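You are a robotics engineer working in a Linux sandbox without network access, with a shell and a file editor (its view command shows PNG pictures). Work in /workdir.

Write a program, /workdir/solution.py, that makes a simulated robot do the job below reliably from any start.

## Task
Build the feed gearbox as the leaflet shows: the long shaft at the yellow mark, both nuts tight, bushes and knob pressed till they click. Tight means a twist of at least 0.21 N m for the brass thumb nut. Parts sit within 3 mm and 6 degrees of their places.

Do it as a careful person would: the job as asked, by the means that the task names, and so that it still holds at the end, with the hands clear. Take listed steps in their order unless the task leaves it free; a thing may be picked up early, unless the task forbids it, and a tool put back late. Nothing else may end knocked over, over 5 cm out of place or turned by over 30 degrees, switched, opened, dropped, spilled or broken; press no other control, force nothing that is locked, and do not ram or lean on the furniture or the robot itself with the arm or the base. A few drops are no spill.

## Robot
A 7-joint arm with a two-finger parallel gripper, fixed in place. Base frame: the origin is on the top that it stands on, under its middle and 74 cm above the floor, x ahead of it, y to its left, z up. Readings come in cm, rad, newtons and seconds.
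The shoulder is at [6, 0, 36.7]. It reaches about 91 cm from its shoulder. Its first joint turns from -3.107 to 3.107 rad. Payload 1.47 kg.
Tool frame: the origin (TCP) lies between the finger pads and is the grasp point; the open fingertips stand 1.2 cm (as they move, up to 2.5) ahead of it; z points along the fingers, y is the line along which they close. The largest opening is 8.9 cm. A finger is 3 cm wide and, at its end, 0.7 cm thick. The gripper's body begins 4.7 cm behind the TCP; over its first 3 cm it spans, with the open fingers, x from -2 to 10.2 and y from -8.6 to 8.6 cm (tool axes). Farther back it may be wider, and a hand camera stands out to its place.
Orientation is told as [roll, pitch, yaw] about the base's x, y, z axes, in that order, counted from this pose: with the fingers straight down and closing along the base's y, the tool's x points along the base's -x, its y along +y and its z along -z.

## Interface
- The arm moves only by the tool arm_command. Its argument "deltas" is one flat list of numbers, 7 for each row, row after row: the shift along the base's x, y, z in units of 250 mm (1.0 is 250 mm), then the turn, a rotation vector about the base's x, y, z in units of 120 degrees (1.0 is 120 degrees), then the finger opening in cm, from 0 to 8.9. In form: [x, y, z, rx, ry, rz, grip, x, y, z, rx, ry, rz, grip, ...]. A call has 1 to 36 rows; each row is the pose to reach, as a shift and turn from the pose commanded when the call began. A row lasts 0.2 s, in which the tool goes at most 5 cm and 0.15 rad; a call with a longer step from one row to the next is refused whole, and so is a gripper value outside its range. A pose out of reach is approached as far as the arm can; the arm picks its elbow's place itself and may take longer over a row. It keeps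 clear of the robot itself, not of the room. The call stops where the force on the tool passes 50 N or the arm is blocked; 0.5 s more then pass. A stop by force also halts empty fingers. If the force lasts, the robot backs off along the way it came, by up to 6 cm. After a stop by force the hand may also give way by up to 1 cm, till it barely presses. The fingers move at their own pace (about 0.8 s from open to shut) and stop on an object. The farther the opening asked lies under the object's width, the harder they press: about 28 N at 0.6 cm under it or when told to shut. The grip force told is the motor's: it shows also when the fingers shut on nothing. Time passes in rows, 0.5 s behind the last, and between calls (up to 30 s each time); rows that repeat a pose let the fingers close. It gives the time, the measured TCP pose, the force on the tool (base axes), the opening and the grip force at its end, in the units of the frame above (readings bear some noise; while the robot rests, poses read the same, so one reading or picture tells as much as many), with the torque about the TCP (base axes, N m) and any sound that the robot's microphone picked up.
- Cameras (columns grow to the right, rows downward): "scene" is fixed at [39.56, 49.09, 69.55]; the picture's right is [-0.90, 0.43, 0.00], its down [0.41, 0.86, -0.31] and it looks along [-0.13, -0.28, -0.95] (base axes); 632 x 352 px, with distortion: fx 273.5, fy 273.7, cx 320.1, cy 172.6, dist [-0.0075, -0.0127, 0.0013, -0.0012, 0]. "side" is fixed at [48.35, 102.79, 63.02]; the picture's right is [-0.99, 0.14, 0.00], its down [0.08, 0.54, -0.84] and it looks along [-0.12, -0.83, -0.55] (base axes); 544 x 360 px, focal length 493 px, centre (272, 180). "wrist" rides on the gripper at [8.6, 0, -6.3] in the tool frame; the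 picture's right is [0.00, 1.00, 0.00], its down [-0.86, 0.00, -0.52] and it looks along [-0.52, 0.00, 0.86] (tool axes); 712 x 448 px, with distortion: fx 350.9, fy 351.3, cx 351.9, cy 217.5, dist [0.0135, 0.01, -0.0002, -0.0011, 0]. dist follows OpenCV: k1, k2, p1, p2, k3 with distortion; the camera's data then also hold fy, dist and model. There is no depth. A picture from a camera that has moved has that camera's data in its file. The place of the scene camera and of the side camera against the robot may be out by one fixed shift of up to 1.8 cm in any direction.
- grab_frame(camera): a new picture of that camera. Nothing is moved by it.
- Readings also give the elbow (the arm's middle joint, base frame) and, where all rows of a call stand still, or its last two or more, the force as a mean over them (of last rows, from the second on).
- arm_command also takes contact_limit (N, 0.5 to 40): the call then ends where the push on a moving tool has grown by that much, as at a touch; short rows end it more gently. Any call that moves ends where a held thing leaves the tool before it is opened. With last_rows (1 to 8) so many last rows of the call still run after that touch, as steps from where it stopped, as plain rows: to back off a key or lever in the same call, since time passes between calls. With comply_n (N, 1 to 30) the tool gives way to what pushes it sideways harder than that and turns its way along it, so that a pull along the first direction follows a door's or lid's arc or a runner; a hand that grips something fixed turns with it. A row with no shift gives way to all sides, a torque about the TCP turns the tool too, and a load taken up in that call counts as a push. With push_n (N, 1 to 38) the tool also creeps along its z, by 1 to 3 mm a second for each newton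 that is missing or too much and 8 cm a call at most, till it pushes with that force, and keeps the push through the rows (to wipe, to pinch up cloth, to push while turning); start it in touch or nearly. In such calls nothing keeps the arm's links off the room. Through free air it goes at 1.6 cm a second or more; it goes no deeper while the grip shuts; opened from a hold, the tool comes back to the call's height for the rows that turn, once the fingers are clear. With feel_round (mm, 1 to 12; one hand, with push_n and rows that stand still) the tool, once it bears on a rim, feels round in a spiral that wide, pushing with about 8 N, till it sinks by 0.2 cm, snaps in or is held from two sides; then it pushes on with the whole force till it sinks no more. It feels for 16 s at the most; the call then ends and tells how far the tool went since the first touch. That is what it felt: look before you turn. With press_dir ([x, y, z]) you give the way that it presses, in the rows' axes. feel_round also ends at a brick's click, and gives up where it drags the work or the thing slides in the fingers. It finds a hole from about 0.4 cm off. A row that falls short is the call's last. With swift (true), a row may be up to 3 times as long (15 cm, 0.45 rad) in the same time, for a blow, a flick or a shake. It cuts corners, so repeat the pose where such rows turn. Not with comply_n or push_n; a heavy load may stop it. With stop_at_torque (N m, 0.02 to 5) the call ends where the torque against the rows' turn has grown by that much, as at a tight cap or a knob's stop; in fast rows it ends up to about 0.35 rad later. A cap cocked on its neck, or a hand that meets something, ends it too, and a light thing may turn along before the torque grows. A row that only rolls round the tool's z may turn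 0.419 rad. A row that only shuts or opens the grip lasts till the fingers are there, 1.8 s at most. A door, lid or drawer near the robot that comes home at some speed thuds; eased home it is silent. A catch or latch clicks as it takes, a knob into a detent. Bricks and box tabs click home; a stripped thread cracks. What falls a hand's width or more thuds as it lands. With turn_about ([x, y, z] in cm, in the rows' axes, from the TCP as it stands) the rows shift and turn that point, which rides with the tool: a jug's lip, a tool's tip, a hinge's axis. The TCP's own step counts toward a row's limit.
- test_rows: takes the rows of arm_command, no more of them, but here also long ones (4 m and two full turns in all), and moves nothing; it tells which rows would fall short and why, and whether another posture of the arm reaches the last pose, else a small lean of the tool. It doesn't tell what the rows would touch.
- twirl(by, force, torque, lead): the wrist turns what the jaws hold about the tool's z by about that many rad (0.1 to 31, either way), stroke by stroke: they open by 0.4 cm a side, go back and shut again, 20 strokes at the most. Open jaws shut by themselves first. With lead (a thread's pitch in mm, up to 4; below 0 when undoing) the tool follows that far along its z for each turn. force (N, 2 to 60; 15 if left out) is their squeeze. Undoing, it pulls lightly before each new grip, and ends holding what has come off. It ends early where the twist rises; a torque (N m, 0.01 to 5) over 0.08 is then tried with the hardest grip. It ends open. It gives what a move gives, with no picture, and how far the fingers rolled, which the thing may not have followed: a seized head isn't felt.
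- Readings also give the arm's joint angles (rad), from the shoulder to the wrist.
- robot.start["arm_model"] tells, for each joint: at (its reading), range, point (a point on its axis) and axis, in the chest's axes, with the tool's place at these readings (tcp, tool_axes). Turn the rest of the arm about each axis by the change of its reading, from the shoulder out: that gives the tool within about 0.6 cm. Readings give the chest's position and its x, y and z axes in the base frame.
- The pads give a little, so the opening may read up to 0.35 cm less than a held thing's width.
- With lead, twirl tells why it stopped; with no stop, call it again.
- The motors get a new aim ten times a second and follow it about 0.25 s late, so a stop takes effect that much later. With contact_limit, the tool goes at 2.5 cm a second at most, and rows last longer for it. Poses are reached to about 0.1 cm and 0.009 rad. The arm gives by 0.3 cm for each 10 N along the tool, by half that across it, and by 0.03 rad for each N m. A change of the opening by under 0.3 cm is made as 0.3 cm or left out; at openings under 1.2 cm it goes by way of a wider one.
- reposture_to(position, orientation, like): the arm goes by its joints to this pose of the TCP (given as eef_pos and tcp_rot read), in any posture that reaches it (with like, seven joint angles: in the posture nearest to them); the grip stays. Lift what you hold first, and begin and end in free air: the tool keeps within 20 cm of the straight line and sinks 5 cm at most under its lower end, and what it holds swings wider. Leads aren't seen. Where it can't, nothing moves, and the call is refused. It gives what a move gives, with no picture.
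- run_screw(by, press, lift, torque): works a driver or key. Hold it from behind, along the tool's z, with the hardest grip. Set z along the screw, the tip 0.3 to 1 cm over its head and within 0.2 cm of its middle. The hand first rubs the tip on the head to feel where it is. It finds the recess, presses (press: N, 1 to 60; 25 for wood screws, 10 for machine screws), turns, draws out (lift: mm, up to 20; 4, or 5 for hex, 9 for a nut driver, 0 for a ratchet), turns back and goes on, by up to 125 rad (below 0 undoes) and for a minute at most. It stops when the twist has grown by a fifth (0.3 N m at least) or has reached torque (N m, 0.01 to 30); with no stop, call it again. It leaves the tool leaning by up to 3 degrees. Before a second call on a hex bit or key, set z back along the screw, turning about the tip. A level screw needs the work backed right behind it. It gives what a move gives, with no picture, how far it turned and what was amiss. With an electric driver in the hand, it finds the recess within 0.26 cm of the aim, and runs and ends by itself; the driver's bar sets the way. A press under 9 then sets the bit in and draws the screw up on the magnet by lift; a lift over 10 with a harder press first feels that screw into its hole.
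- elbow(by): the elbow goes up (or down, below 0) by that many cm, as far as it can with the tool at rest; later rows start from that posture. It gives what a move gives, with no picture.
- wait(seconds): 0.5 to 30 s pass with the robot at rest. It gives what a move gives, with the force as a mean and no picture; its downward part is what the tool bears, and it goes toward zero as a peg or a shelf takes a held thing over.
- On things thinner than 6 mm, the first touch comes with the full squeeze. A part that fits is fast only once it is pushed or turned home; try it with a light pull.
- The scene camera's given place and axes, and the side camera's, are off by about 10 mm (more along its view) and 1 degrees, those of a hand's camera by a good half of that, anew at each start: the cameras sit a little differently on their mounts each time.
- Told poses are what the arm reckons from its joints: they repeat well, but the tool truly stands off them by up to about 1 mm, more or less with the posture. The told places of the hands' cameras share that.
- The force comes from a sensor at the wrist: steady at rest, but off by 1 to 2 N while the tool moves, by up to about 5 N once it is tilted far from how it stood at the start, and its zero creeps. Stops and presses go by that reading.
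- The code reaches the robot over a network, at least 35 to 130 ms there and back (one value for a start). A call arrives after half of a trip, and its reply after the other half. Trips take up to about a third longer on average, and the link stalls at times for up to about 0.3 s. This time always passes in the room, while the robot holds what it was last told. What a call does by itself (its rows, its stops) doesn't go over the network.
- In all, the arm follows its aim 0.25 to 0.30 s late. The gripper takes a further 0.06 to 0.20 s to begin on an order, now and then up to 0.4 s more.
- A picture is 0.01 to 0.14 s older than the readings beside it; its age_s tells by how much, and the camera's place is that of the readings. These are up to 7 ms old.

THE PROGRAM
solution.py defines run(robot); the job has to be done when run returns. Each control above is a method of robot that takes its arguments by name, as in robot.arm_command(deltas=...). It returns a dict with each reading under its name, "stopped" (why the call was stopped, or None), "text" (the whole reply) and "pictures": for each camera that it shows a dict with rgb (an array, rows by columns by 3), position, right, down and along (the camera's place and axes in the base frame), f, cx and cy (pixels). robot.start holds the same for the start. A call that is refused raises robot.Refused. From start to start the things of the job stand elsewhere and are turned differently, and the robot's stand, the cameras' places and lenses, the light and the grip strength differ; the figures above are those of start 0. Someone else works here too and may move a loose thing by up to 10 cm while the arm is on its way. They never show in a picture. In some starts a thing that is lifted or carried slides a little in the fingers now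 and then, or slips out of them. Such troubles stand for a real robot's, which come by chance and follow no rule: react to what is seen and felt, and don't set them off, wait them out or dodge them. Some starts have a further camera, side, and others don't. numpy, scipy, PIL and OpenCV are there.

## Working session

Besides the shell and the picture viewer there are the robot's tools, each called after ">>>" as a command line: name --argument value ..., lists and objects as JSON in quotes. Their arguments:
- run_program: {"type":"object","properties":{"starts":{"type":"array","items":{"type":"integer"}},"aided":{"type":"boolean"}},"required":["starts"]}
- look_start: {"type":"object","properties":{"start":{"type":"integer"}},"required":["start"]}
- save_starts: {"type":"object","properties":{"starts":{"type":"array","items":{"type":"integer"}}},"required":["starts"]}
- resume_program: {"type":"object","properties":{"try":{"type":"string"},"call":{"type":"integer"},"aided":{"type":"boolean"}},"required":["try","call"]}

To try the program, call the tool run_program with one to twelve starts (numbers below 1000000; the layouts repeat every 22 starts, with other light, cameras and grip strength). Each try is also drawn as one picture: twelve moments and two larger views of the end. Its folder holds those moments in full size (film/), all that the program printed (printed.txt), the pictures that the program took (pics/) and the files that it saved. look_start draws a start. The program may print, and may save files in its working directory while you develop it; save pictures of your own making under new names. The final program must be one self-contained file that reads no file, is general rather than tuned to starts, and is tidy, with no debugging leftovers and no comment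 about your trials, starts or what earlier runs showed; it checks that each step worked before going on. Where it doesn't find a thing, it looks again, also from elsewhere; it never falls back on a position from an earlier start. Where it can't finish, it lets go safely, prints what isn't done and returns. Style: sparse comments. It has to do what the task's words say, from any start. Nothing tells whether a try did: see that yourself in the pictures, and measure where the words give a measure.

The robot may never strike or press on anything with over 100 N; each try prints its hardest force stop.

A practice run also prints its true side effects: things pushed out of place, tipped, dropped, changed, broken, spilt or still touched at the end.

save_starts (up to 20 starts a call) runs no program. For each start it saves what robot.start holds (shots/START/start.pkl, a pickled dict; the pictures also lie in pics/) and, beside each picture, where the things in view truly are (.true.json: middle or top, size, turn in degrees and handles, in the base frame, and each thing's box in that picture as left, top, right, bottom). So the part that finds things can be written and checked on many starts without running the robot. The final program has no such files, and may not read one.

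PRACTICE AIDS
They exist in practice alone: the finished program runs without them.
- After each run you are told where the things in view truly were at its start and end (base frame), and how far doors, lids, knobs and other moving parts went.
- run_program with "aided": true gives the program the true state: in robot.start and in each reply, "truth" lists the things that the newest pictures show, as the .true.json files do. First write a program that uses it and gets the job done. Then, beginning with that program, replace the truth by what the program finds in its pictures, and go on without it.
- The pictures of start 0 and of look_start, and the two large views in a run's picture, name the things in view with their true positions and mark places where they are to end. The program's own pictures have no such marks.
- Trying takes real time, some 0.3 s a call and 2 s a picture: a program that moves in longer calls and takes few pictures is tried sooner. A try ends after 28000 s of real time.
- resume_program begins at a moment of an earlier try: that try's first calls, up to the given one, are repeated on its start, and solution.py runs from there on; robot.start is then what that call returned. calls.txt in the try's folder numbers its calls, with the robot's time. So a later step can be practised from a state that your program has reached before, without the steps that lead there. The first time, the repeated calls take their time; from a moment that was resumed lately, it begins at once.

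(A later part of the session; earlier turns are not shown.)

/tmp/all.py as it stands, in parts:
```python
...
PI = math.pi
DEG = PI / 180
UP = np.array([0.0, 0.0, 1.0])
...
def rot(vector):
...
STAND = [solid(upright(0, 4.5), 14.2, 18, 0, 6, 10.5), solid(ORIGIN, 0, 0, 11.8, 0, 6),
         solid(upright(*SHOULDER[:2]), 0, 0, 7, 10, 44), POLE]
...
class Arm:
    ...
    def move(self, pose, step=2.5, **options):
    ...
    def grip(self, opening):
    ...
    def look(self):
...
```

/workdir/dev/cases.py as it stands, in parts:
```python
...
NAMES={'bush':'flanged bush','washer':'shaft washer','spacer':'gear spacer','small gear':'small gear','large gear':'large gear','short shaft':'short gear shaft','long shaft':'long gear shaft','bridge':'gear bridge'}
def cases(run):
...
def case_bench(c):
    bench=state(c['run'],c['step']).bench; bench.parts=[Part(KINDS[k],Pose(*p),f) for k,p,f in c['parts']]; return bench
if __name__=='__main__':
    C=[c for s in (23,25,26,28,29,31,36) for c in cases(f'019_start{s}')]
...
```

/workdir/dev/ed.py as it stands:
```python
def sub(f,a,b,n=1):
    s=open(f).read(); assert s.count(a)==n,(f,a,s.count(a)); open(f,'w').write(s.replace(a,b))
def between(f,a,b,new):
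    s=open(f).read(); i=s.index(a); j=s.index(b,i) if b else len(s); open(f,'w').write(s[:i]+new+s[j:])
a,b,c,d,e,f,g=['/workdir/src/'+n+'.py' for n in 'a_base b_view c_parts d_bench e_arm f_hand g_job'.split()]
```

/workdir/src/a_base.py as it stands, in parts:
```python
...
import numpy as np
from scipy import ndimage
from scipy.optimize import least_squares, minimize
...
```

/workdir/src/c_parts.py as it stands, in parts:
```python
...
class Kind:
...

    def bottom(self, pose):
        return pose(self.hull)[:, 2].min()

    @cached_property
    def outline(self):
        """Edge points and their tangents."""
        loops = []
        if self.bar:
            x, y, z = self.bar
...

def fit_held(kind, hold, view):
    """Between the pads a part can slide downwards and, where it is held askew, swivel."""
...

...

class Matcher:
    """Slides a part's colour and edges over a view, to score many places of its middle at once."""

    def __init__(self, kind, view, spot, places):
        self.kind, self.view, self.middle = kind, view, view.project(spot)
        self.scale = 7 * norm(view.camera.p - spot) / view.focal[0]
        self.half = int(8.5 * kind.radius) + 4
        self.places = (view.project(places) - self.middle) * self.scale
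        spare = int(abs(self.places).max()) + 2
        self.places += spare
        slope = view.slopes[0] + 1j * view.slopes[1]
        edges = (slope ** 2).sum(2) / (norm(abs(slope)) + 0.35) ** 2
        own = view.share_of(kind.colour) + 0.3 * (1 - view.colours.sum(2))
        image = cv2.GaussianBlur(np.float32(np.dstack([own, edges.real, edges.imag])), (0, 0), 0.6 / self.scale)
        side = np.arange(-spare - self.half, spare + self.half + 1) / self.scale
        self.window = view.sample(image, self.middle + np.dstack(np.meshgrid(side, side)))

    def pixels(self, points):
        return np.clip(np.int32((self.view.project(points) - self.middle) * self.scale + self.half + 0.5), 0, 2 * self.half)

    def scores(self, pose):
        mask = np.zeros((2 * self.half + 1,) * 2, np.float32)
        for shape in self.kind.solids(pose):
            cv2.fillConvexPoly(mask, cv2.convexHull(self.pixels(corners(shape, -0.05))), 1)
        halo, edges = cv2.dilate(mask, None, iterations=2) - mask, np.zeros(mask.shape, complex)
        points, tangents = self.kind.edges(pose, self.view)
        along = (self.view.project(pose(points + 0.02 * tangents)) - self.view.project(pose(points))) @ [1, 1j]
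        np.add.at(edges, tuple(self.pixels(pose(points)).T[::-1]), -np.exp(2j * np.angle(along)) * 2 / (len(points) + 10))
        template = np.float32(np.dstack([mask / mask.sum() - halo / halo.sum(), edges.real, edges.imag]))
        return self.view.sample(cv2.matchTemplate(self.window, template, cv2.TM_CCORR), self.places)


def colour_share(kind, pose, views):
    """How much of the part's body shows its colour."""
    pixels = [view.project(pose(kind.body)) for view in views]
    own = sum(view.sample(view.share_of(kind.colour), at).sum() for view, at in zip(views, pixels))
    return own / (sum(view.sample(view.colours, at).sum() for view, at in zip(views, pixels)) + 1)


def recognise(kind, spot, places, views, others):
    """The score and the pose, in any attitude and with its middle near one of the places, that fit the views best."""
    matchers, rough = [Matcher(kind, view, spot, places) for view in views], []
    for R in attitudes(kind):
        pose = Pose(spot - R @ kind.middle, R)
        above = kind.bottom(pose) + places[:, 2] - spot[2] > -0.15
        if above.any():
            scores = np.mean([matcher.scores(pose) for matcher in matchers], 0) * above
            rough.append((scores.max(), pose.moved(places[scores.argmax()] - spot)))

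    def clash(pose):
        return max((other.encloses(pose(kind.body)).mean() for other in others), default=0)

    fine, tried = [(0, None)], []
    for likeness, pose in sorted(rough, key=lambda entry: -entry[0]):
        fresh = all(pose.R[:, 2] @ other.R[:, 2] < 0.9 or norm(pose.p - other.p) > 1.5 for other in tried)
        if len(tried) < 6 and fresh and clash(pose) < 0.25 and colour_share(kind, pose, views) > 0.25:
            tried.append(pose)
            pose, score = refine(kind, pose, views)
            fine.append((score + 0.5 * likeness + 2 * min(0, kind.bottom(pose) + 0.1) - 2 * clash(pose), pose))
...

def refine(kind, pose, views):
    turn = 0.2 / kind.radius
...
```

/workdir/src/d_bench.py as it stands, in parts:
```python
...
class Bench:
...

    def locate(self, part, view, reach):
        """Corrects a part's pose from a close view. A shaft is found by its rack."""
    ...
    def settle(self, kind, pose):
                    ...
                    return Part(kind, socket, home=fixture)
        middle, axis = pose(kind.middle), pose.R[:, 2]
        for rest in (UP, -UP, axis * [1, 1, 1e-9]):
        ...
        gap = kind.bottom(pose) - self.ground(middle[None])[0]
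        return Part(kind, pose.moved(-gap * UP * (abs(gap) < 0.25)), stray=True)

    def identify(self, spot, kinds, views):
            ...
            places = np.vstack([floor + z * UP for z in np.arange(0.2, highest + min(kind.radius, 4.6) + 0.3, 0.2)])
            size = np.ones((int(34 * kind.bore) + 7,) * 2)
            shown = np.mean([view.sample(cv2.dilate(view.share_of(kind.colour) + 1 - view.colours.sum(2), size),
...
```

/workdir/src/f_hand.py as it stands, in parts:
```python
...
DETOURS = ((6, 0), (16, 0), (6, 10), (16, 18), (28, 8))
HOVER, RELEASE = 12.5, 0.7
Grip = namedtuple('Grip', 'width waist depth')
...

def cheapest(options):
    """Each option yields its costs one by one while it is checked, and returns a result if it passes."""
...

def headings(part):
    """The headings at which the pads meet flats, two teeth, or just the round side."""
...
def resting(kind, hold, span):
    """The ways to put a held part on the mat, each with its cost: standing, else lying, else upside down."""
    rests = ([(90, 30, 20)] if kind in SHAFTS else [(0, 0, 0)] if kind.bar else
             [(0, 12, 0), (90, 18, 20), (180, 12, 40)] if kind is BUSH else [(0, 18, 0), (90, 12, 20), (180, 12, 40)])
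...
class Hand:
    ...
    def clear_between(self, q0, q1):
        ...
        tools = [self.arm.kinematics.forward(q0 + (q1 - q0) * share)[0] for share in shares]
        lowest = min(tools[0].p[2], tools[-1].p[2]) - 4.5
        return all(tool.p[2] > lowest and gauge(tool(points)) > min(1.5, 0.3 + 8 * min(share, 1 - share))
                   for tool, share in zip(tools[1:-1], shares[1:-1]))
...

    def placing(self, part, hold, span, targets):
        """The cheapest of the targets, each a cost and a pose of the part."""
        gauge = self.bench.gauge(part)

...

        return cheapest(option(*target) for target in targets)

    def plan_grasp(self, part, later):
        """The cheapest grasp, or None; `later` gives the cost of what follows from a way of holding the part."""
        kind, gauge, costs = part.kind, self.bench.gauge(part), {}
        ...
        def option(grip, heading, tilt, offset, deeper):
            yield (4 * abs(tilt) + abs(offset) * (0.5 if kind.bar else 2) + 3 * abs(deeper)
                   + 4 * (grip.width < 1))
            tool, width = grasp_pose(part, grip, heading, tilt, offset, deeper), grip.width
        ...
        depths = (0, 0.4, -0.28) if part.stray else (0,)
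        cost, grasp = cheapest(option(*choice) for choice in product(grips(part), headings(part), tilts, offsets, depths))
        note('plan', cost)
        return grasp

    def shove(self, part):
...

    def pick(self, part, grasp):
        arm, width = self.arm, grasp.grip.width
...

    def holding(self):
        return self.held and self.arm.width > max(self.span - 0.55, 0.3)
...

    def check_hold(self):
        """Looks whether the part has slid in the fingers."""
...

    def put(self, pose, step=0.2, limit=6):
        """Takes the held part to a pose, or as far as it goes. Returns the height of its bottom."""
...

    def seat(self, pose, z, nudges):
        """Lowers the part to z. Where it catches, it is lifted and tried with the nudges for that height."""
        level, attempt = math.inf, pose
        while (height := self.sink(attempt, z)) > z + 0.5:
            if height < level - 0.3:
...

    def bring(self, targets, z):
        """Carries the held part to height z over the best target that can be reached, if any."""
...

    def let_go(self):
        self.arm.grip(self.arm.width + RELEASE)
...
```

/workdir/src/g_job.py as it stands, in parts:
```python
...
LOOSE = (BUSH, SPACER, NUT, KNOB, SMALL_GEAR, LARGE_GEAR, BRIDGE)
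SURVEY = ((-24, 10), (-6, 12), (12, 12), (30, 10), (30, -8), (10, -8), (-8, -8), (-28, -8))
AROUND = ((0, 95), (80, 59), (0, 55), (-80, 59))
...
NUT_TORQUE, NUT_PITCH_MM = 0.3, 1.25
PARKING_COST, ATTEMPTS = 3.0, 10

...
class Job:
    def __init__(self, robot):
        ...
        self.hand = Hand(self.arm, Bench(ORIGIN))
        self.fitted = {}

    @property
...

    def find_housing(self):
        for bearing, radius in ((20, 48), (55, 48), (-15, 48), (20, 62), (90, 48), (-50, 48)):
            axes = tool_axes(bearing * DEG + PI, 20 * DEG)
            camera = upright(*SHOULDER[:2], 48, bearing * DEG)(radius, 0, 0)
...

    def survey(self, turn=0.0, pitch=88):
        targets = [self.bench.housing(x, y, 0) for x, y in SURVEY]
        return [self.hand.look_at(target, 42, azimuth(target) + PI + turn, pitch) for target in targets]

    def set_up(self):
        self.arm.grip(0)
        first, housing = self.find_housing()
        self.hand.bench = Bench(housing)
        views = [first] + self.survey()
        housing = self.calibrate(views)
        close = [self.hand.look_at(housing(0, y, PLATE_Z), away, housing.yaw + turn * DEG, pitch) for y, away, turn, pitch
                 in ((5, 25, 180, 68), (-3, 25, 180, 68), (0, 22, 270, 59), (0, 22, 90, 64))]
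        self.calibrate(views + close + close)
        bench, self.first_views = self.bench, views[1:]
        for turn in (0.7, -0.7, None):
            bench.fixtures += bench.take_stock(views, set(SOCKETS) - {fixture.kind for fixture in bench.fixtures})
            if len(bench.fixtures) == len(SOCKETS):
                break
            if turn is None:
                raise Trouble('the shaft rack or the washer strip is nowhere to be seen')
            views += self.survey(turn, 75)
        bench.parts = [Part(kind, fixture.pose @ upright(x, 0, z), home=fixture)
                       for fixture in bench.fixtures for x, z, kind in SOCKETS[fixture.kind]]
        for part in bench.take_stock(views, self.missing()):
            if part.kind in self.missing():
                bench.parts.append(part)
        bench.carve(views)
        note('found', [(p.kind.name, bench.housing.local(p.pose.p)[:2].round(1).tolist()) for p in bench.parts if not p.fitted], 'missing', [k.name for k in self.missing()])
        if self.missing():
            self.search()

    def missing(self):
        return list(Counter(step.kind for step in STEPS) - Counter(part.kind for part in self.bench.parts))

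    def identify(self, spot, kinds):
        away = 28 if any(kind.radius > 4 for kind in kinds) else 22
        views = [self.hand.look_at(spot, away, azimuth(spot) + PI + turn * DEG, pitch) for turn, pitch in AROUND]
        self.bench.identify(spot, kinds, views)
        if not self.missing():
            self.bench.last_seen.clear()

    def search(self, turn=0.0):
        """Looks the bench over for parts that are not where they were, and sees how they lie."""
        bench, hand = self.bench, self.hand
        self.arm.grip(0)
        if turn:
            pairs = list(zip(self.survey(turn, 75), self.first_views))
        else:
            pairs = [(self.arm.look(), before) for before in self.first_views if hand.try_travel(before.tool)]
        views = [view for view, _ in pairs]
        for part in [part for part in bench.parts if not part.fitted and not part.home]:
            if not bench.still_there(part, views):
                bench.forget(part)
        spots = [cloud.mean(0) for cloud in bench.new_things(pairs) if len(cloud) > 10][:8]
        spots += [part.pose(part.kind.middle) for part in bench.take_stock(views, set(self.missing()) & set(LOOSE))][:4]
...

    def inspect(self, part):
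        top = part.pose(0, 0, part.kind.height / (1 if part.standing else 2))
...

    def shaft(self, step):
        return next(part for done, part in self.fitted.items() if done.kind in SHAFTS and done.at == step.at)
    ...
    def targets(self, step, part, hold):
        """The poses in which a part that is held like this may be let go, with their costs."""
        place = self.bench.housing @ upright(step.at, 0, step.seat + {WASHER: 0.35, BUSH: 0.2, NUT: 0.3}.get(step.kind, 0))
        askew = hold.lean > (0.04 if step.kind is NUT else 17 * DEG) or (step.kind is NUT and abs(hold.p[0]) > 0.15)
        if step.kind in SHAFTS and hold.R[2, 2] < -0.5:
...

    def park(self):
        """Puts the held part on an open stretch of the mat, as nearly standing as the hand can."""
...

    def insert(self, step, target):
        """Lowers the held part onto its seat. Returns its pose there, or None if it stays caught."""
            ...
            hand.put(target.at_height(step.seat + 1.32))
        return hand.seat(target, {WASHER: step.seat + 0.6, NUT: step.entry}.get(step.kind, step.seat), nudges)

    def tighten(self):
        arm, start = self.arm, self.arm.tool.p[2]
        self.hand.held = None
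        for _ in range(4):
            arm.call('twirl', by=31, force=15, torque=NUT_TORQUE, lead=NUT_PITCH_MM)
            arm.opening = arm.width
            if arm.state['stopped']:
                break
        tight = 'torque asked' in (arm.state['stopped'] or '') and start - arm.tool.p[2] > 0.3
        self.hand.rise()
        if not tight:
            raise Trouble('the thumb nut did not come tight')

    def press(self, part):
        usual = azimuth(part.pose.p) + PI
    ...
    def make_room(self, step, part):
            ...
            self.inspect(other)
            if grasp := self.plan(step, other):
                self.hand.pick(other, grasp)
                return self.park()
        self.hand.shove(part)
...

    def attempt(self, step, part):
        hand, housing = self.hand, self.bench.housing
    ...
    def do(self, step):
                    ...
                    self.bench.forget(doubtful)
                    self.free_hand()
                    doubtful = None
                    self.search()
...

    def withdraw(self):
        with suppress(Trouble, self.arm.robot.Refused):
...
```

```bash
cd /workdir && python - <<'E'
exec(open('dev/ed.py').read())
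sub(a,'from scipy import ndimage','from scipy import fft, ndimage')
between(c,'class Matcher:','def colour_share(','''class Matcher:
    """Slides a part's colour and edges over a view, to score many places of its middle at once."""

    def __init__(self, kind, view, spot, places):
        self.kind, self.view, self.middle = kind, view, view.project(spot)
        self.scale = 7 * norm(view.camera.p - spot) / view.focal[0]
        self.half = int(9 * kind.radius) + 4
        self.places = (view.project(places) - self.middle) * self.scale
        spare = int(abs(self.places).max()) + 2
        self.places += spare
        slope = view.slopes[0] + 1j * view.slopes[1]
        edges = (slope ** 2).sum(2) / (norm(abs(slope)) + 0.35) ** 2
        own = view.share_of(kind.colour) + 0.3 * (1 - view.colours.sum(2))
        image = cv2.GaussianBlur(np.float32(np.dstack([own, edges.real, edges.imag])), (0, 0), 0.6 / self.scale)
        side = np.arange(fft.next_fast_len(2 * (spare + self.half) + 1, real=True)) - spare - self.half
        window = view.sample(image, self.middle + np.dstack(np.meshgrid(side, side)) / self.scale)
        self.shape, self.spectrum = window.shape[:2], fft.rfft2(window.transpose(2, 0, 1))

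    def pixels(self, points):
        pixels = (self.view.project(points) - self.middle) * self.scale + self.half + 0.5
        return np.clip(np.int32(pixels), 0, 2 * self.half)

    def scores(self, pose):
        mask = np.zeros((2 * self.half + 1,) * 2, np.float32)
        for shape in self.kind.solids(pose):
            cv2.fillConvexPoly(mask, cv2.convexHull(self.pixels(corners(shape, -0.05))), 1)
        halo, edges = cv2.dilate(mask, None, iterations=2) - mask, np.zeros(mask.shape, complex)
        points, tangents = self.kind.edges(pose, self.view)
        along = (self.view.project(pose(points + 0.02 * tangents)) - self.view.project(pose(points))) @ [1, 1j]
        weight = -2 / (len(points) + 10)
        np.add.at(edges, tuple(self.pixels(pose(points)).T[::-1]), weight * np.exp(2j * np.angle(along)))
        template = np.float32([mask / mask.sum() - halo / halo.sum(), edges.real, edges.imag])
        match = fft.irfft2((self.spectrum * fft.rfft2(template, self.shape).conj()).sum(0), self.shape)
        return self.view.sample(match, self.places)


def matches(kind, spot, places, turns, views):
    """For each turn, the likeness and the pose at the best of the places for the part's middle; the best first."""
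    matchers, found = [Matcher(kind, view, spot, places) for view in views], []
    for R in turns:
        pose = Pose(spot - R @ kind.middle, R)
        above = kind.bottom(pose) + places[:, 2] - spot[2] > -0.15
        if above.any():
            scores = np.mean([matcher.scores(pose) for matcher in matchers], 0) - 9 * ~above
            found.append((scores.max(), pose.moved(places[scores.argmax()] - spot)))
    return sorted(found, key=lambda entry: -entry[0])


def lattice(reach, step):
    return np.mgrid[-reach:reach + 0.01:step, -reach:reach + 0.01:step, -reach:reach + 0.01:step].reshape(3, -1).T


''')
between(c,'def recognise(','def refine(','''def recognise(kind, spot, places, views, others):
    """The score and the pose, in any attitude and with its middle near one of the places, that fit the views best."""
    def clash(pose):
        return max((other.encloses(pose(kind.body)).mean() for other in others), default=0)

    found, tried = [(0, None)], []
    for _, pose in matches(kind, spot, places, attitudes(kind), views):
        fresh = all(pose.R[:, 2] @ other.R[:, 2] < 0.9 or norm(pose.p - other.p) > 1.5 for other in tried)
        if len(tried) < 6 and fresh and clash(pose) < 0.25 and colour_share(kind, pose, views) > 0.25:
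            tried.append(pose)
            middle, swings = pose(kind.middle), lattice(0.6 / kind.radius, 0.3 / kind.radius)
            turns = pose.R @ rot(swings[abs(swings[:, 0 if kind.bar else 2]) < 0.01])
            likeness, pose = matches(kind, middle, middle + lattice(1.2, 0.12), turns, views)[0]
            pose, score = refine(kind, pose, views)
            found.append((score + 0.5 * likeness + 2 * min(0, kind.bottom(pose) + 0.1) - 2 * clash(pose), pose))
    return max(found, key=lambda entry: entry[0])


''')
between(d,'''            size = np.ones((int(34''','''        note('identify\'''','''            found.append((*recognise(kind, spot, places, views, near), kind))
''')
E
OMP_NUM_THREADS=1 timeout 570 python dev/idt.py 1 2 3 4 5 6 7 8 16 17 20 33 34 35 37 40 46 47 48 49 50 51 54 55 57 58 60 61 62 67 68 69 73 77 78 80 81 82
```

```text
1 long shaft 0.48>0.68 none 24s | 2 long shaft 0.81>0.74 err 0.2 tilt 90/90 far 0.0 25s | 3 short shaft 0.47>0.67 err 0.2 tilt 90/90 far 4.4 18s | 4 short shaft 0.45>0.55 none 18s | 5 short shaft 0.4>0.74 err 0.2 tilt 98/90 far 4.4 16s | 6 short shaft 0.8>0.87 err 0.1 tilt 90/90 far 0.5 16s | 7 short shaft 0.86>0.87 err 0.2 tilt 90/90 far 0.2 17s | 8 small gear 0.85>0.87 err 0.0 tilt 0/0 far 0.0 12s | 16 washer 0.57>1.20 err 0.2 tilt 0/173 far 3.0 7s | 17 washer 0.51>0.00 none 3s | 20 washer 0.58>0.00 none 6s | 33 long shaft 0.4>0.69 err 0.2 tilt 26/27 far 1.9 22s | 34 long shaft 0.4>0.68 err 0.2 tilt 26/27 far 1.2 21s | 35 long shaft 0.39>0.72 err 0.1 tilt 27/27 far 4.8 23s | 37 long shaft 0.37>0.68 err 0.2 tilt 27/27 far 1.3 23s | 40 long shaft 0.4>0.68 err 0.1 tilt 26/27 far 4.7 26s | 46 long shaft 0.52>0.51 err 2.1 tilt 113/90 far 5.2 23s | 47 long shaft 0.77>0.78 err 0.1 tilt 90/90 far 0.8 24s | 48 long shaft 0.9>0.93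 err 0.1 tilt 90/90 far 0.1 21s | 49 long shaft 0.94>0.94 err 0.2 tilt 90/90 far 0.0 22s | 50 bush 1.2>1.21 err 0.1 tilt 180/180 far 0.1 9s | 51 bush 0.96>0.98 err 0.1 tilt 72/76 far 0.6 8s | 54 small gear 0.85>0.87 err 0.1 tilt 0/180 far 0.1 12s | 55 small gear 0.67>0.69 err 0.1 tilt 0/180 far 0.2 14s | 57 small gear 0.64>0.60 none 11s | 58 small gear 0.62>0.60 none 11s | 60 small gear 0.71>0.36 none 8s | 61 small gear 0.77>0.00 none 3s | 62 bush 0.8>0.00 none 4s | 67 large gear 0.64>0.18 none 8s | 68 large gear 0.6>0.88 none 17s | 69 bush 0.9>0.00 none 4s | 73 large gear 0.66>0.00 none 6s | 77 long shaft 0.87>0.87 err 0.2 tilt 107/105 far 1.1 19s | 78 long shaft 0.88>0.94 err 0.1 tilt 90/90 far 0.1 17s | 80 short shaft 0.47>0.48 none 16s | 81 short shaft 0.85>0.87 err 0.1 tilt 90/90 far 0.4 15s | 82 short shaft 0.85>0.92 err 0.1 tilt 90/90 far 0.1 14s | 
```

```bash
cd /workdir && cat > dev/idv.py <<'E'
exec(open('/workdir/dev/cases.py').read().split("if __name__")[0])
C=pickle.load(open('/workdir/dev/cases.pkl','rb')); ims=[]
for i in map(int,sys.argv[1:]):
    c=C[i]; bench=case_bench(c); kind=KINDS[c['kind']]; V=[mview(m) for m in c['views']]
    s,p=bench.identify(c['spot'],[kind],V); P=p.pose
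    print(i,round(s,2),bench.housing.local(P(kind.middle)).round(1),round(P.lean/DEG),colour_share(kind,P,V),[round(float(o.encloses(P(kind.body)).mean()),2) for o in bench.parts if o.encloses(P(kind.body)).any()])
    ims+=[crop(v,P(kind.middle),75,2,kind,P) for v in V]
save('show',tile(ims,4))
E
python dev/idv.py 1 4 57 68
```

```text
1 0.68 [ 23.4 -10.2   5.8] 30 0.5198633 []
4 0.55 [23.4 -8.   3.3] 6 0.39650542 []
57 0.6 [-1.2 -3.4  9.5] 90 0.3007262 []
68 0.88 [ -5.1 -14.5   2.7] 81 0.7096643 []
```

View /workdir/v/show.png

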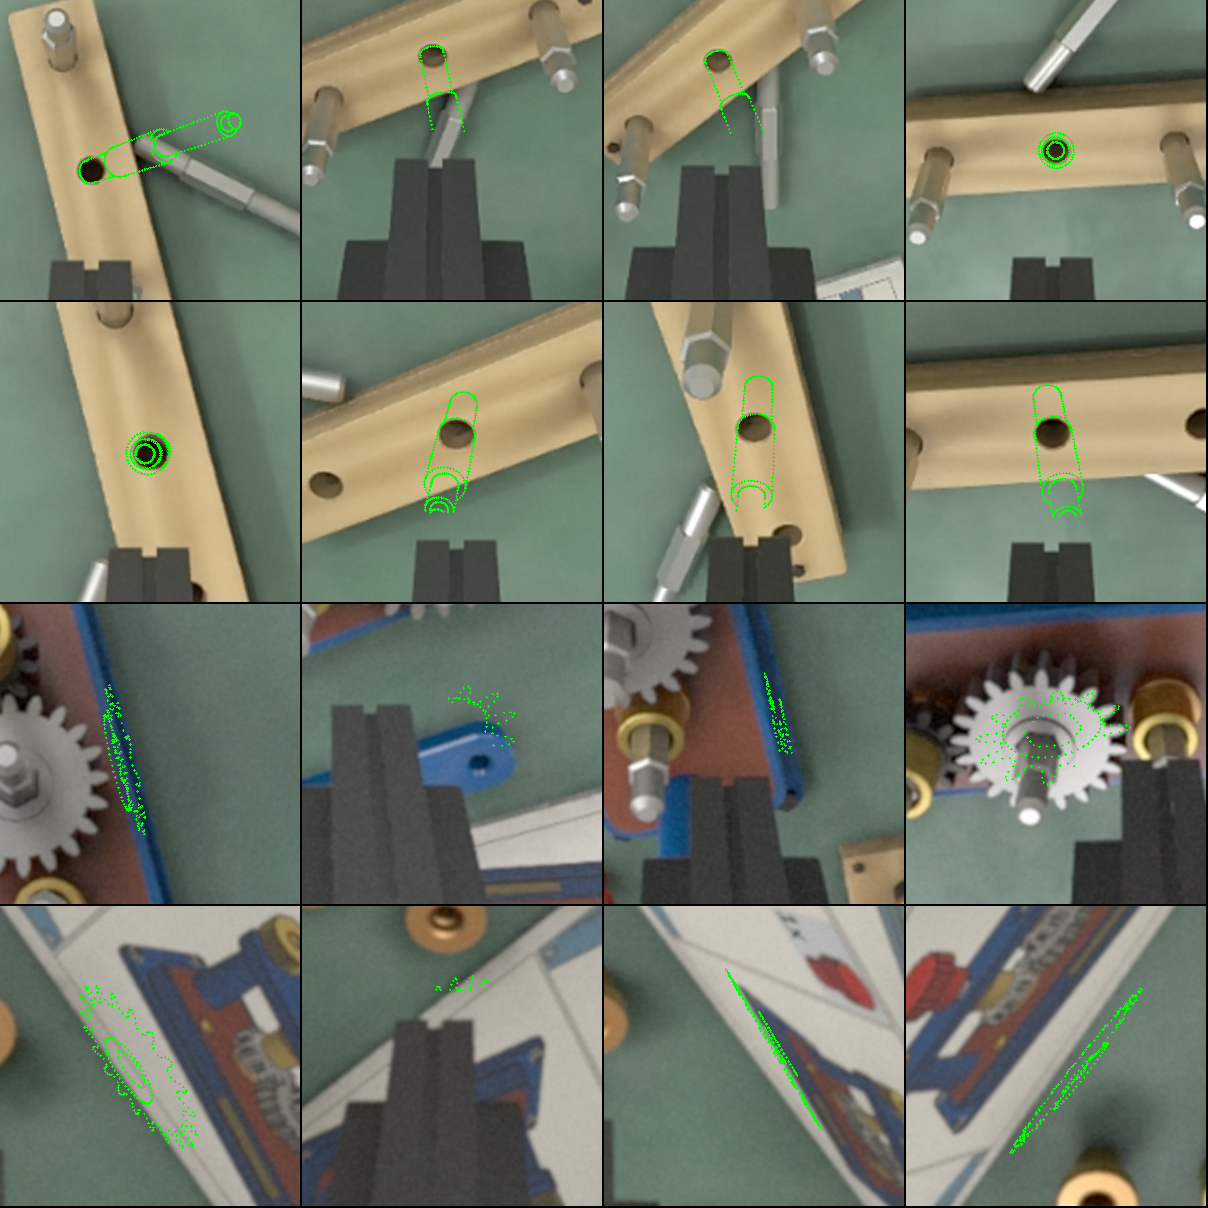

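```bash
cd /workdir && cat > dev/idc.py <<'E'
exec(open('/workdir/dev/cases.py').read().split("if __name__")[0])
import inspect
C=pickle.load(open('/workdir/dev/cases.pkl','rb'))
CAND=[]; plain=refine
def refine(kind,pose,views):
    like=[float(m[0][0]) if (m:=matches(kind,pose(kind.middle),pose(kind.middle)+lattice(.01,.02),[pose.R],[v])) else 0 for v in views]
    pose,score=plain(kind,pose,views); F=[]
    for v,l in zip(views,like):
        col=v.sample(v.colours,v.project(pose(kind.body))).mean(0); own=v.sample(v.share_of(kind.colour),v.project(pose(kind.body))).mean()
        F.append((edge_score(kind,[pose],[v])[0],l,col.sum(),own,col[MAT],len(kind.edges(pose,v)[0])))
    CAND.append((tuple(pose),score,np.array(F))); return pose,score
def one(i):
    c=C[i]; bench=case_bench(c); kind=KINDS[c['kind']]; V=[mview(m) for m in c['views']]; CAND.clear(); bench.identify(c['spot'],[kind],V)
    T=[t for m in c['views'] for t in m['truth'] if t['name']==NAMES[kind.name]]; out=[]
    for P,s,F in CAND:
        P=Pose(*P); t=min(T,key=lambda t:norm(P(kind.middle)-t['centre']),default=None); err=norm(P(kind.middle)-t['centre']) if t else 99
        tl=math.degrees(math.acos(np.clip(P.R[2,2],-1,1))); dt=99 if not t else min(abs(tl-t['tilt']),abs(180-tl-t['tilt']) if kind.reversible else 999)
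        out.append(dict(case=i,kind=kind.name,pose=tuple(P),score=s,F=F,err=err,dt=dt,bottom=kind.bottom(P),clash=max([o.encloses(P(kind.body)).mean() for o in bench.parts]),room=bench.lookup(bench.room,P(kind.middle)[None])[0]))
    return out
if __name__=='__main__':
    import multiprocessing as mp
    cv2.setNumThreads(1)
    with mp.Pool(2) as P: pickle.dump(sum(P.map(one,range(len(C)),1),[]),open('/workdir/dev/cand.pkl','wb'))
E
time OMP_NUM_THREADS=1 timeout 575 python dev/idc.py
```

```text
real	9m35.019s
user	0m0.531s
sys	0m0.478s
```

```bash
cd /workdir && pkill -f idc.py; (OMP_NUM_THREADS=1 nohup python dev/idc.py > /tmp/idc.out 2>&1 &) ; python - <<'E'
exec(open('dev/ed.py').read())
between(f,'def cheapest(','def headings(','''def ranked(options):
    """Each option yields its costs one by one while it is checked, and returns a result if it passes."""
    queue = [(0.0, i, option) for i, option in enumerate(options)]
    while queue:
        cost, i, option = heapq.heappop(queue)
        try:
            heapq.heappush(queue, (cost + next(option), i, option))
        except StopIteration as end:
            if end.value:
                yield cost, end.value


def cheapest(options):
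    return next(ranked(options), (math.inf, None))


''')
sub(f,'''    rests = ([(90, 30, 20)] if kind in SHAFTS''','''    rests = ([(90, 30, 20), (0, 6, 30)] if kind in SHAFTS''')
sub(f,'''        lowest = min(tools[0].p[2], tools[-1].p[2]) - 4.5
        return all(tool.p[2] > lowest and gauge''','''        lowest = min(tools[0].p[2], tools[-1].p[2]) - 4.5
        return all((tool.p[2] > lowest or lowest > ABOVE_ALL) and gauge''')
sub(f,'HOVER, RELEASE = 12.5, 0.7','HOVER, ABOVE_ALL, RELEASE = 12.5, 33.0, 0.7')
between(f,'    def placing(','        gauge = self.bench.gauge(part)','''    def placings(self, part, hold, span, targets):
        """Those of the targets, each a cost and a pose of the part, that the hand can serve; the cheapest first."""
''')
sub(f,'''        return cheapest(option(*target) for target in targets)
''','''        return ranked(option(*target) for target in targets)

    def placing(self, part, hold, span, targets):
        return next(self.placings(part, hold, span, targets), (math.inf, None))
''')
sub(f,'''"""The cheapest grasp, or None; `later`''','''"""The cheapest grasp and its cost; `later`''')
sub(f,'''                   + 4 * (grip.width < 1))''','''                   + 20 * (grip.width < 1))''')
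sub(f,'''        cost, grasp = cheapest(option(*choice) for choice in product(grips(part), headings(part), tilts, offsets, depths))
        note('plan', cost)
        return grasp
''','''        return cheapest(option(*choice) for choice in product(grips(part), headings(part), tilts, offsets, depths))
''')
between(f,'    def pick(','    def holding(','''    def straddle(self, part, grasp):
        """Brings the open fingers round a part. Returns the grasp, corrected by a close look."""
        arm, planned = self.arm, part.pose
        note('grasp', part.kind.name, grasp.tool.p, grasp.tool.yaw / DEG, math.asin(grasp.tool.R[2, 0]) / DEG, grasp.opening, bite(part.kind, grasp.grip, held_as(part, grasp.grip, grasp.tool)), grasp.grip.width)
        self.missed.append(grasp.tool)
        self.travel(grasp.hover)
        arm.grip(grasp.opening)
        if not arm.move(grasp.near, contact_limit=6):
            raise Trouble(f'something is in the way of the {part.kind.name}')
        self.bench.locate(part, arm.look(), 0.32)
        tag('near', part)
        tool, near, hover = (part.pose @ planned.inverse() @ pose for pose in (grasp.tool, grasp.near, grasp.hover))
        arm.move(near)
        for _ in range(2):
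            arm.move(tool, 0.4, contact_limit=4)
            if norm(arm.aim.p - tool.p) < 0.25:
                return grasp._replace(tool=tool, near=near, hover=hover)
        raise Trouble(f'the fingers met something beside the {part.kind.name}')

    def pick(self, part, grasp):
        arm, grasp, width = self.arm, self.straddle(part, grasp), grasp.grip.width
        arm.grip(width - 0.8)
        if not -0.35 < arm.width - width < 0.3:
            raise Trouble(f'the fingers missed the {part.kind.name}')
        self.held, self.hold, self.span = part, held_as(part, grasp.grip, arm.tool), width
        if not arm.move(grasp.near, 0.5, contact_limit=14):
            self.held = None
            raise Trouble(f'the {part.kind.name} is stuck')
        self.missed.pop()
        arm.move(grasp.hover)
        self.check_held()

''')
between(f,'    def check_hold(','    def put(','''    def has_swivelled(self):
        """Looks how the part sits in the fingers by now."""
        view, before = self.arm.look(), self.hold
        self.check_held()
        tag('held', Part(self.held.kind, view.tool @ self.hold))
        self.hold = fit_held(self.held.kind, before, view)
        return not np.allclose(self.hold.R, before.R)

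''')
sub(f,'''    def seat(self, pose, z, nudges):
        """Lowers the part to z. Where it catches, it is lifted and tried with the nudges for that height."""
        level, attempt = math.inf, pose
        while (height := self.sink(attempt, z)) > z + 0.5:''','''    def seat(self, pose, z, nudges, slack=0.5):
        """Lowers the part to z. Where it catches, it is lifted and tried with the nudges for that height."""
        level, attempt = math.inf, pose
        while (height := self.sink(attempt, z)) > z + slack:''')
between(f,'    def bring(','    def let_go(','''    def hover_over(self, targets):
        """Carries the held part over the first of some poses that can be reached, if any."""
        for _, target in islice(targets, 5):
            if self.try_travel(target.at_height(HOVER) @ self.hold.inverse()):
                return target
        return None

''')
E
```

```text
(no output)
```

```bash
cd /workdir && python - <<'E'
exec(open('dev/ed.py').read())
sub(c,'''    def bottom(self, pose):
        return pose(self.hull)[:, 2].min()
''','''    def bottom(self, pose):
        return pose(self.hull)[:, 2].min()

    def laid(self, pose, axis):
        """The pose turned about the part's middle till its axis is this one."""
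        R = turned_to(pose.R, axis)
        return Pose(pose(self.middle) - R @ self.middle, R)
''')
between(d,'''        middle, axis = pose(kind.middle), pose.R[:, 2]''','''        return Part(kind, pose.moved(-gap''','''        straight = (kind.laid(pose, axis) for axis in (UP, -UP, pose.R[:, 2] * [1, 1, 1e-9]))
        pose = next((other for other in straight if norm(other(kind.hull) - pose(kind.hull)).max() < 0.3), pose)
        gap = kind.bottom(pose) - self.ground(pose(kind.middle)[None])[0]
''')
sub(d,'''    def locate(self, part, view, reach):''','''    def add(self, part):
        middle = part.pose(part.kind.middle)
        if all(norm(other.pose(other.kind.middle) - middle) > 0.6 for other in self.parts if other.kind is part.kind):
            self.parts.append(part)
            note('stray', part.kind.name, part.pose.p, math.acos(np.clip(part.pose.R[2, 2], -1, 1)) / DEG, part.kind.bottom(part.pose))

    def locate(self, part, view, reach):''')

sub(g,'PARKING_COST, ATTEMPTS = 3.0, 10','PARKING_COST, ATTEMPTS = 3.0, 16\nSURE, LIKELY = 0.75, 0.55')
sub(g,'''        self.fitted = {}
''','''        self.fitted, self.first_views, self.parkings = {}, [], []
''')
sub(g,'''    def find_housing(self):
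''','''    def find_housing(self):
        self.arm.move(self.arm.aim.at_height(max(self.arm.aim.p[2], ABOVE_ALL + 6)))
''')
between(g,'    def survey(','    def set_up(','''    def survey(self, turn=0.0, pitch=88):
        """Views of the bench round the housing, with further ones where the fingers hid it."""
        housing, views = self.bench.housing, []
        targets = [housing(x, y, 0) for x, y in SURVEY]
        unseen = housing(np.mgrid[-32:35:2, -14:19:2, 1:2].reshape(3, -1).T)
        unseen = unseen[distance(unseen + 7 * UP, STAND[0]) > 3]
        for _ in range(len(SURVEY) + 4):
            if not targets and len(unseen) < 3:
                break
            target = targets.pop(0) if targets else unseen[(cdist(unseen, unseen) < 10).sum(1).argmax()]
            with suppress(Trouble):
                views.append(self.hand.look_at(target, 42, azimuth(target) + PI + turn, pitch))
                steep = norm(views[-1].camera.p - unseen) < 1.3 * views[-1].camera.p[2]
                unseen = unseen[~(steep & views[-1].sees(unseen[:, None] + 2 * circle(6)).all(1))]
        note('surveyed', len(views), len(unseen))
        return views

''')
between(g,'''        for turn in (0.7, -0.7, None):''','''    def inspect(''','''        for turn in (0.7, -0.7, None):
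            bench.fixtures += bench.take_stock(views, set(SOCKETS) - {fixture.kind for fixture in bench.fixtures})
            for part in bench.take_stock(views, set(self.missing()) & set(LOOSE)):
                if part.kind in self.missing():
                    bench.parts.append(part)
            if turn is None or (len(bench.fixtures) == len(SOCKETS) and not set(self.missing()) & set(LOOSE)):
                break
            views += self.survey(turn, 75)
        if len(bench.fixtures) < len(SOCKETS):
            raise Trouble('the shaft rack or the washer strip is nowhere to be seen')
        bench.parts += [Part(kind, fixture.pose @ upright(x, 0, z), home=fixture)
                        for fixture in bench.fixtures for x, z, kind in SOCKETS[fixture.kind]]
        bench.carve(views)
        note('found', [(p.kind.name, bench.housing.local(p.pose.p)[:2].round(1).tolist()) for p in bench.parts if not p.fitted], 'missing', [k.name for k in self.missing()])

    def missing(self):
        return list(Counter(step.kind for step in STEPS) - Counter(part.kind for part in self.bench.parts))

    def examine(self, spot, kinds):
        """Looks at a spot from several sides. Returns how surely one of these kinds lies there, and the part."""
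        away, views = 28 if any(kind.radius > 4 for kind in kinds) else 23, []
        for turn, pitch in AROUND:
            with suppress(Trouble):
                views.append(self.hand.look_at(spot, away, azimuth(spot) + PI + turn * DEG, pitch))
        return self.bench.identify(spot, kinds, views) if len(views) > 1 else (0, None)

    def search(self, turn=0.0):
        """Looks the bench over for parts that are not where they were, and sees how they lie."""
        bench, hand = self.bench, self.hand
        self.arm.grip(0)
        views = self.survey(turn, 75) if turn else [
            self.arm.look() for before in self.first_views if hand.try_travel(before.tool)]
        for part in [part for part in bench.parts if not part.fitted and not part.home]:
            if not bench.still_there(part, views):
                bench.forget(part)
        if not self.missing():
            return
        pairs = [(view, min(self.first_views, key=lambda old: norm(old.camera.p - view.camera.p))) for view in views]
        spots = bench.new_things(pairs, self.missing())[:8]
        spots += [part.pose(part.kind.middle) for part in bench.take_stock(views, set(self.missing()) & set(LOOSE))][:4]
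        spots.sort(key=lambda spot: min((norm(spot - place) for place in bench.last_seen), default=0))
        note('spots', [bench.housing.local(s).round(1).tolist() for s in spots], [k.name for k in self.missing()])
        visited, best = [], (0, None)
        for spot in spots[:2] + bench.last_seen[::-1] + spots[2:]:
            if self.missing() and all(norm((spot - other)[:2]) > 1.5 for other in visited):
                visited.append(spot)
                score, part = self.examine(spot, self.missing())
                if score > SURE:
                    bench.add(part)
                elif score > best[0]:
                    best = score, part
        if best[0] > LIKELY and best[1].kind in self.missing():
            bench.add(best[1])
        if not self.missing():
            bench.last_seen.clear()
            bench.carve(views)

''')
between(g,'    def park(','    def insert(','''    def park(self, step):
        """Puts the held part on an open stretch of the mat, in the way that best suits the next grasp."""
        hand, part, kind = self.hand, self.hand.held, self.hand.held.kind
        ways = list(resting(kind, hand.hold, hand.span))
        part.home, part.stray = None, True

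        def option(rank, spot, side):
            yield rank + 8 * sum(norm(spot - used) < 4 for used in self.parkings)
            outward, across, _ = yawed(azimuth(spot)).T
            poses = [(cost, turn @ pose) for cost, pose in ways for turn in turns_of(upright(*spot, azimuth(spot)))]
            cost, target = hand.placing(part, hand.hold, hand.span, [
                (cost + 4 * abs(pose.R[:, 2] @ across), pose) for cost, pose in poses if side * pose.R[:, 2] @ outward > -0.35])
            yield cost
            if target and target.lean > 0.5 and kind is step.kind:
                flat = kind.laid(target, target.R[:, 2] * [1, 1, 0])
                part.pose = flat.moved(-UP * kind.bottom(flat))
                yield min(self.plan(step, part)[0], 40)
            return target

        spots = enumerate(self.bench.open_spots(part))
        target = hand.hover_over(ranked(option(*spot, side) for spot in spots for side in (1, -1)))
        if target:
            self.parkings.append(target(kind.middle) * [1, 1, 0])
            hand.put(target.moved(UP), 2, 8)
        if not target or hand.sink(target, target.p[2]) > target.p[2] + 2.2:
            raise Trouble(f'there is no room to put the {kind.name} down')
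        note('parked', kind.name, math.acos(np.clip(target.R[2, 2], -1, 1)) / DEG, math.asin((target @ hand.hold.inverse()).R[2, 0]) / DEG)
        part.pose = target
        hand.let_go()
        self.bench.forget(part)
        self.arm.grip(0)
        score, part = self.examine(target(kind.middle), [kind])
        if score > LIKELY:
            self.bench.add(part)

''')
sub(g,'''        return hand.seat(target, {WASHER: step.seat + 0.6, NUT: step.entry}.get(step.kind, step.seat), nudges)
''','''        z = {WASHER: step.seat + 0.6, NUT: step.entry}.get(step.kind, step.seat)
        return hand.seat(target, z, nudges, 1.4 if step.kind in SHAFTS else 0.5)
''')
between(g,'    def tighten(','    def press(','''    def tighten(self):
        arm = self.arm
        self.hand.held = None
        for _ in range(4):
            arm.call('twirl', by=31, force=15, torque=NUT_TORQUE, lead=NUT_PITCH_MM)
            arm.opening = arm.width
            if arm.state['stopped']:
                break
        tight = 'torque asked' in (arm.state['stopped'] or '')
        self.hand.rise()
        if not tight:
            raise Trouble('the thumb nut did not come tight')

''')
sub(g,'''            if grasp := self.plan(step, other):
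                self.hand.pick(other, grasp)
                return self.park()''','''            if grasp := self.plan(step, other)[1]:
                self.hand.pick(other, grasp)
                return self.park(step)''')
between(g,'    def attempt(','    def withdraw(','''    def transfer(self, step, part):
        """Takes a part to its place, or else a stage nearer to it. Tells whether it got there."""
        hand = self.hand
        self.inspect(part)
        cost, grasp = self.plan(step, part)
        note('plan', cost)
        if not grasp:
            part.hemmed_in += 1
            if part.hemmed_in > 1:
                self.make_room(step, part)
            return False
        hand.pick(part, grasp)
        for _ in range(2):
            target = hand.hover_over(hand.placings(part, hand.hold, hand.span, self.targets(step, part, hand.hold)))
            if not target:
                self.park(step)
                return False
            if not hand.has_swivelled():
                break
        hand.put(target.at_height(step.entry + 0.7), 2, 8)
        self.arm.clicked = False
        pose = self.insert(step, target)
        if not pose:
            raise Trouble(f'the {step.kind.name} does not go into its place')
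        part.pose, part.home = upright(*self.place(step).p, pose.yaw), None
        if step.kind.teeth:
            self.shaft(step).pose = upright(*self.shaft(step).pose.p, pose.yaw)
        if step.kind is not NUT:
            hand.let_go()
        return True

    def in_place(self, step, part):
        """Whether a part sits on its seat, or over it and ready to be driven home."""
        x, y, z = self.place(step).local(part.pose.p)
        return part.pose.R[2, 2] > 0.995 and math.hypot(x, y) < 0.3 and z < (0.9 if step.kind in DRIVEN else 0.25)

    def confirm(self, part):
        views = (self.hand.look_at(part.pose(part.kind.middle), 24, azimuth(part.pose.p) + PI + turn, 55) if turn
                 else self.arm.look() for turn in (0, 0.8, -0.8))
        if not any(is_at(part.kind, part.pose, view) for view in views):
            raise Trouble(f'the {part.kind.name} is not in its place')
        tag('fitted', part)

    def attempt(self, step, part):
        seen_there = self.in_place(step, part)
        if not seen_there and not self.transfer(step, part):
            return
        if step.kind is NUT:
            if seen_there:
                grasp = self.hand.plan_grasp(part, lambda hold, _: 0 if self.targets(step, part, hold) else math.inf)[1]
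                if not grasp:
                    raise Trouble('the fingers cannot get at the thumb nut')
                self.hand.straddle(part, grasp)
            self.tighten()
        part.pose = upright(*self.place(step).p, part.pose.yaw)
        if step.kind in (BUSH, KNOB):
            self.press(part)
        elif step.kind is NUT or not seen_there:
            self.confirm(part)
        part.fitted, self.fitted[step] = True, part

    def free_hand(self, step):
        """What the hand still holds goes on the mat; what it has lost is noted as last seen under it."""
        hand, part = self.hand, self.hand.held
        if hand.holding():
            hand.put((self.arm.aim @ hand.hold).at_height(HOVER), 1, 15)
            return self.park(step)
        if part:
            pose = self.arm.aim @ hand.hold
            part.pose = pose.at_height(self.bench.ground(pose.p[None])[0])
            self.bench.forget(part)
        hand.let_go()

    def do(self, step):
        doubtful, turns = None, [0.0, 0.7, -0.7, 1.4]
        self.arm.clicked, self.parkings = False, []
        for _ in range(ATTEMPTS):
            try:
                if doubtful:
                    self.bench.forget(doubtful)
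                    self.free_hand(step)
                    doubtful = None
                    self.search()
                parts = [part for part in self.bench.parts if part.kind is step.kind and not part.fitted]
                if not parts and not turns:
                    break
                if not parts:
                    self.search(turns.pop(0))
                    continue
                doubtful = min(parts, key=lambda part: (
                    not self.in_place(step, part), part.hemmed_in, not part.stray, norm(part.pose.p - self.bench.housing.p)))
                self.attempt(step, doubtful)
                doubtful = None
            except (Trouble, self.arm.robot.Refused) as trouble:
                note('TROUBLE', trouble)
            if step in self.fitted:
                return
        raise Trouble(f'the {step.kind.name} could not be fitted')

''')
sub(g,'''                self.free_hand()
        with''','''                self.free_hand(STEPS[0])
        with''')
sub(g,'''    def shaft(self, step):''','''    def place(self, step):
        return self.bench.housing @ upright(step.at, 0, step.seat)

    def shaft(self, step):''')
sub(g,'''        place = self.bench.housing @ upright(step.at, 0, step.seat + {WASHER: 0.35, BUSH: 0.2, NUT: 0.3}.get(step.kind, 0))
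''','''        place = self.place(step).moved(UP * {WASHER: 0.35, BUSH: 0.2, NUT: 0.3}.get(step.kind, 0))
''')
sub(g,'''SURVEY = (''','''DRIVEN = (BUSH, NUT, KNOB)
SURVEY = (''')
sub(c,'''def fit_held(''','''def is_at(kind, pose, view):
    pose, score = fit_standing(kind, pose, [view], 0.16)
    note('is_at', kind.name, score, colour_share(kind, pose, [view]))
    return score > 0.28 and colour_share(kind, pose, [view]) > 0.25


def fit_held(''')
E
cat /tmp/idc.out; ls -la dev/cand.pkl; cat dev/dry.py dev/dry2.py
```

```text
exec(open('/workdir/dev/lib.py').read())
import os
class Fake:
    class Refused(Exception): pass
    def __init__(s,start): s.start=start; s.n=0; s.jumps=0; s.bad=[]; s.span=0
    def out(s,pose,q,w):
        s.n+=1
        return dict(eef_pos=pose.p.tolist(),tcp_rot=Rotation.from_matrix(pose.R@TOOL_DOWN).as_euler('xyz').tolist(),gripper_width=w,stopped=None,text='heard: snap',**{'joint angles':q})
    def reposture_to(s,position,orientation,like):
        s.jumps+=1
        return s.out(Pose(np.array(position),Rotation.from_euler('xyz',orientation).as_matrix()@TOOL_DOWN),like,s.arm.width)
    def arm_command(s,deltas,**k):
        d=np.array(deltas[-7:]); a=s.arm.aim; pose=Pose(a.p+25*d[:3],rot(d[3:6]*120*DEG)@a.R)
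        q=s.arm.kinematics.solve(pose)
        if q is None: s.bad.append(pose.p.round().tolist()); q=s.arm.state['joint angles']
        w=d[6]
        if s.span and abs(w-max(s.span-0.8,0))<1e-6: w=s.span
        return s.out(pose,list(q),w)
Arm.look=lambda s:None
_p=Hand.pick
def _pick(self,part,grasp):
    self.arm.robot.span=grasp.grip.width; _p(self,part,grasp)
Hand.pick=_pick
Bench.locate=lambda *a:None
face_flat=lambda k,p,v:p
Hand.check_hold=lambda *a:None
def _t(self): self.hand.held=None; self.hand.let_go()
Job.tighten=_t
Job.search=lambda *a:None
def _id(self,spot,kinds): self.bench.parts.append(self.bench.settle(kinds[0],upright(*spot[:2])))
Job.identify=_id
Job.survey=lambda *a:None
def make(s):
    rb=Fake(pickle.load(open(f'shots/{s%22}/start.pkl','rb')))
    f=f'dev/dry{s}.pkl'
    J=Job(rb); rb.arm=J.arm
    if not os.path.exists(f):
        V,sh,H=loadcal(s); W=V[4:]+V[:1]; b=Bench(H)
        F=[Part(KINDS[n],Pose(p,R)) for n,p,R in pickle.load(open(f'dev/bench{s}.pkl','rb'))]
        b.fixtures=[p for p in F if p.kind in(RACK,STRIP)]; b.parts=[p for p in F if p not in b.fixtures]
        R=[p for p in F if p.kind is RACK][0]
        b.parts+=[Part(k,R.pose@upright(x,0,.6)) for x,k in((0,LONG_SHAFT),(-4.8,SHORT_SHAFT),(4.8,SHORT_SHAFT))]
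        R=[p for p in F if p.kind is STRIP][0]
        b.parts+=[Part(WASHER,R.pose@upright(x,0,1.9)) for x in(-5.5,0,5.5)]
        b.carve(W)
        pickle.dump((tuple(H),[(p.kind.name,*p.pose) for p in b.fixtures+b.parts],b.heights,b.mat,b.top),open(f,'wb'))
    H,P,heights,mat,top=pickle.load(open(f,'rb')); b=J.hand.bench=Bench(Pose(*H)); b.set_heights(heights); b.mat,b.top=mat,top
    P=[Part(KINDS[n],Pose(p,R)) for n,p,R in P]; b.fixtures,b.parts=P[:2],P[2:]
    J.arm.aim=Pose(np.array([40,20,30.]),tool_axes(PI+.5)); J.arm.state=rb.out(J.arm.aim,J.arm.kinematics.solve(J.arm.aim),8.9)
    return J,rb
def note(*a):
    if a[0]=='TROUBLE': print(f'[{a[1]}]',end=' ')
    if a[0]=='grasp' and abs(a[4])>10: print(a[1],a[2][:2].round(),f't{a[4]:.0f}',end='; ')
    if a[0]=='sink' and a[1]==0: print('PARK',end='; ')
if __name__=='__main__':
  for s in [int(x) for x in sys.argv[1:]] or S:
    J,rb=make(s); t0=time.time(); print(s,end=': ')
    try:
        for st in STEPS: J.do(st)
    except Trouble as e: print('FAILED',e,end=' ')
    print('calls',rb.n,'jumps',rb.jumps,'bad',rb.bad,round(time.time()-t0),'s',flush=True)
# dry run of the recovery for every practice drop
exec(open('/workdir/dev/dry.py').read().split("if __name__")[0])
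def note(*a):
    if a[0]=='TROUBLE': print(f'[{a[1]}]',end=' ')
    if a[0]=='grasp': print(f'G(t{a[4]:.0f} b{a[6]:.2f} w{a[7]:.1f})',end=' ')
    if a[0]=='parked': print(f'P(c{a[2]:.0f} lean{a[3]:.0f} t{a[4]:.0f})',end=' ')
    if a[0]=='shove': print(f'SHOVE',*a[1:],end=' ')
def ident(self,spot,kinds):
    p=LASTP[0].pose; k=kinds[0]; ax=p.R[:,2]; lean=math.acos(np.clip(ax[2],-1,1))/DEG
    rest=0 if lean<45 else 180 if lean>135 else {BUSH:76,KNOB:73}.get(k,90)
    h=ax*[1,1,0]/max(norm(ax[:2]),1e-9); R=turned_to(p.R,h*math.sin(rest*DEG)+UP*math.cos(rest*DEG))
    q=Pose(spot-R@k.middle,R); self.bench.parts.append(self.bench.settle(k,q.moved(-UP*k.bottom(q))))
Job.identify=ident
LASTP=[None]; _f=Bench.forget
def fg(self,part): LASTP[0]=part; _f(self,part)
Bench.forget=fg
def srch(self,*a): raise StopIteration
Job.search=srch
ST={}
for f in glob.glob('dev/strays?.pkl'): ST.update(pickle.load(open(f,'rb')))
def world(s):
    rb=Fake(pickle.load(open(f'shots/{s%22}/start.pkl','rb'))); J=state(f'018_start{s}',1,rb); rb.arm=J.arm
    J.bench.last_seen=[]; J.hand.missed=[]; P={}
    for (s2,n),(name,p,R,tot,t) in ST.items():
        if s2==s: P[n]=J.bench.settle(KINDS[name],Pose(p,R))
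    J.bench.parts+=P.values(); return J,rb,P
if __name__=='__main__':
  for key in sorted(ST):
    s,n=key
    if sys.argv[1:] and str(s) not in sys.argv[1:] and f'{s}.{n}' not in sys.argv[1:]: continue
    J,rb,P=world(s); part=P[n]; k=part.kind; b=J.bench; t0=time.time()
    print(f'{s}.{n} {k.name} lean {math.acos(np.clip(part.pose.R[2,2],-1,1))/DEG:.0f} z{k.bottom(part.pose):.2f} at',b.housing.local(part.pose.p)[:2].round().tolist(),'home' if part.home else '',end=': ')
    step=[st for st in STEPS if st.kind is k][-1]
    for st in STEPS[:STEPS.index(step)]:
        q=Part(st.kind,b.housing@upright(st.at,0,st.seat),True); J.fitted[st]=q; b.parts.append(q)
    for o in b.parts:
        if o.kind is k and not o.fitted: o.stray=o is part
    if part.home: part.stray=True
    try: J.do(step); print('OK',end=' ')
    except (Trouble,StopIteration) as e: print('FAILED',e,end=' ')
    print(rb.bad or '',round(time.time()-t0),'s',flush=True)ls: cannot access 'dev/cand.pkl': No such file or directory
```

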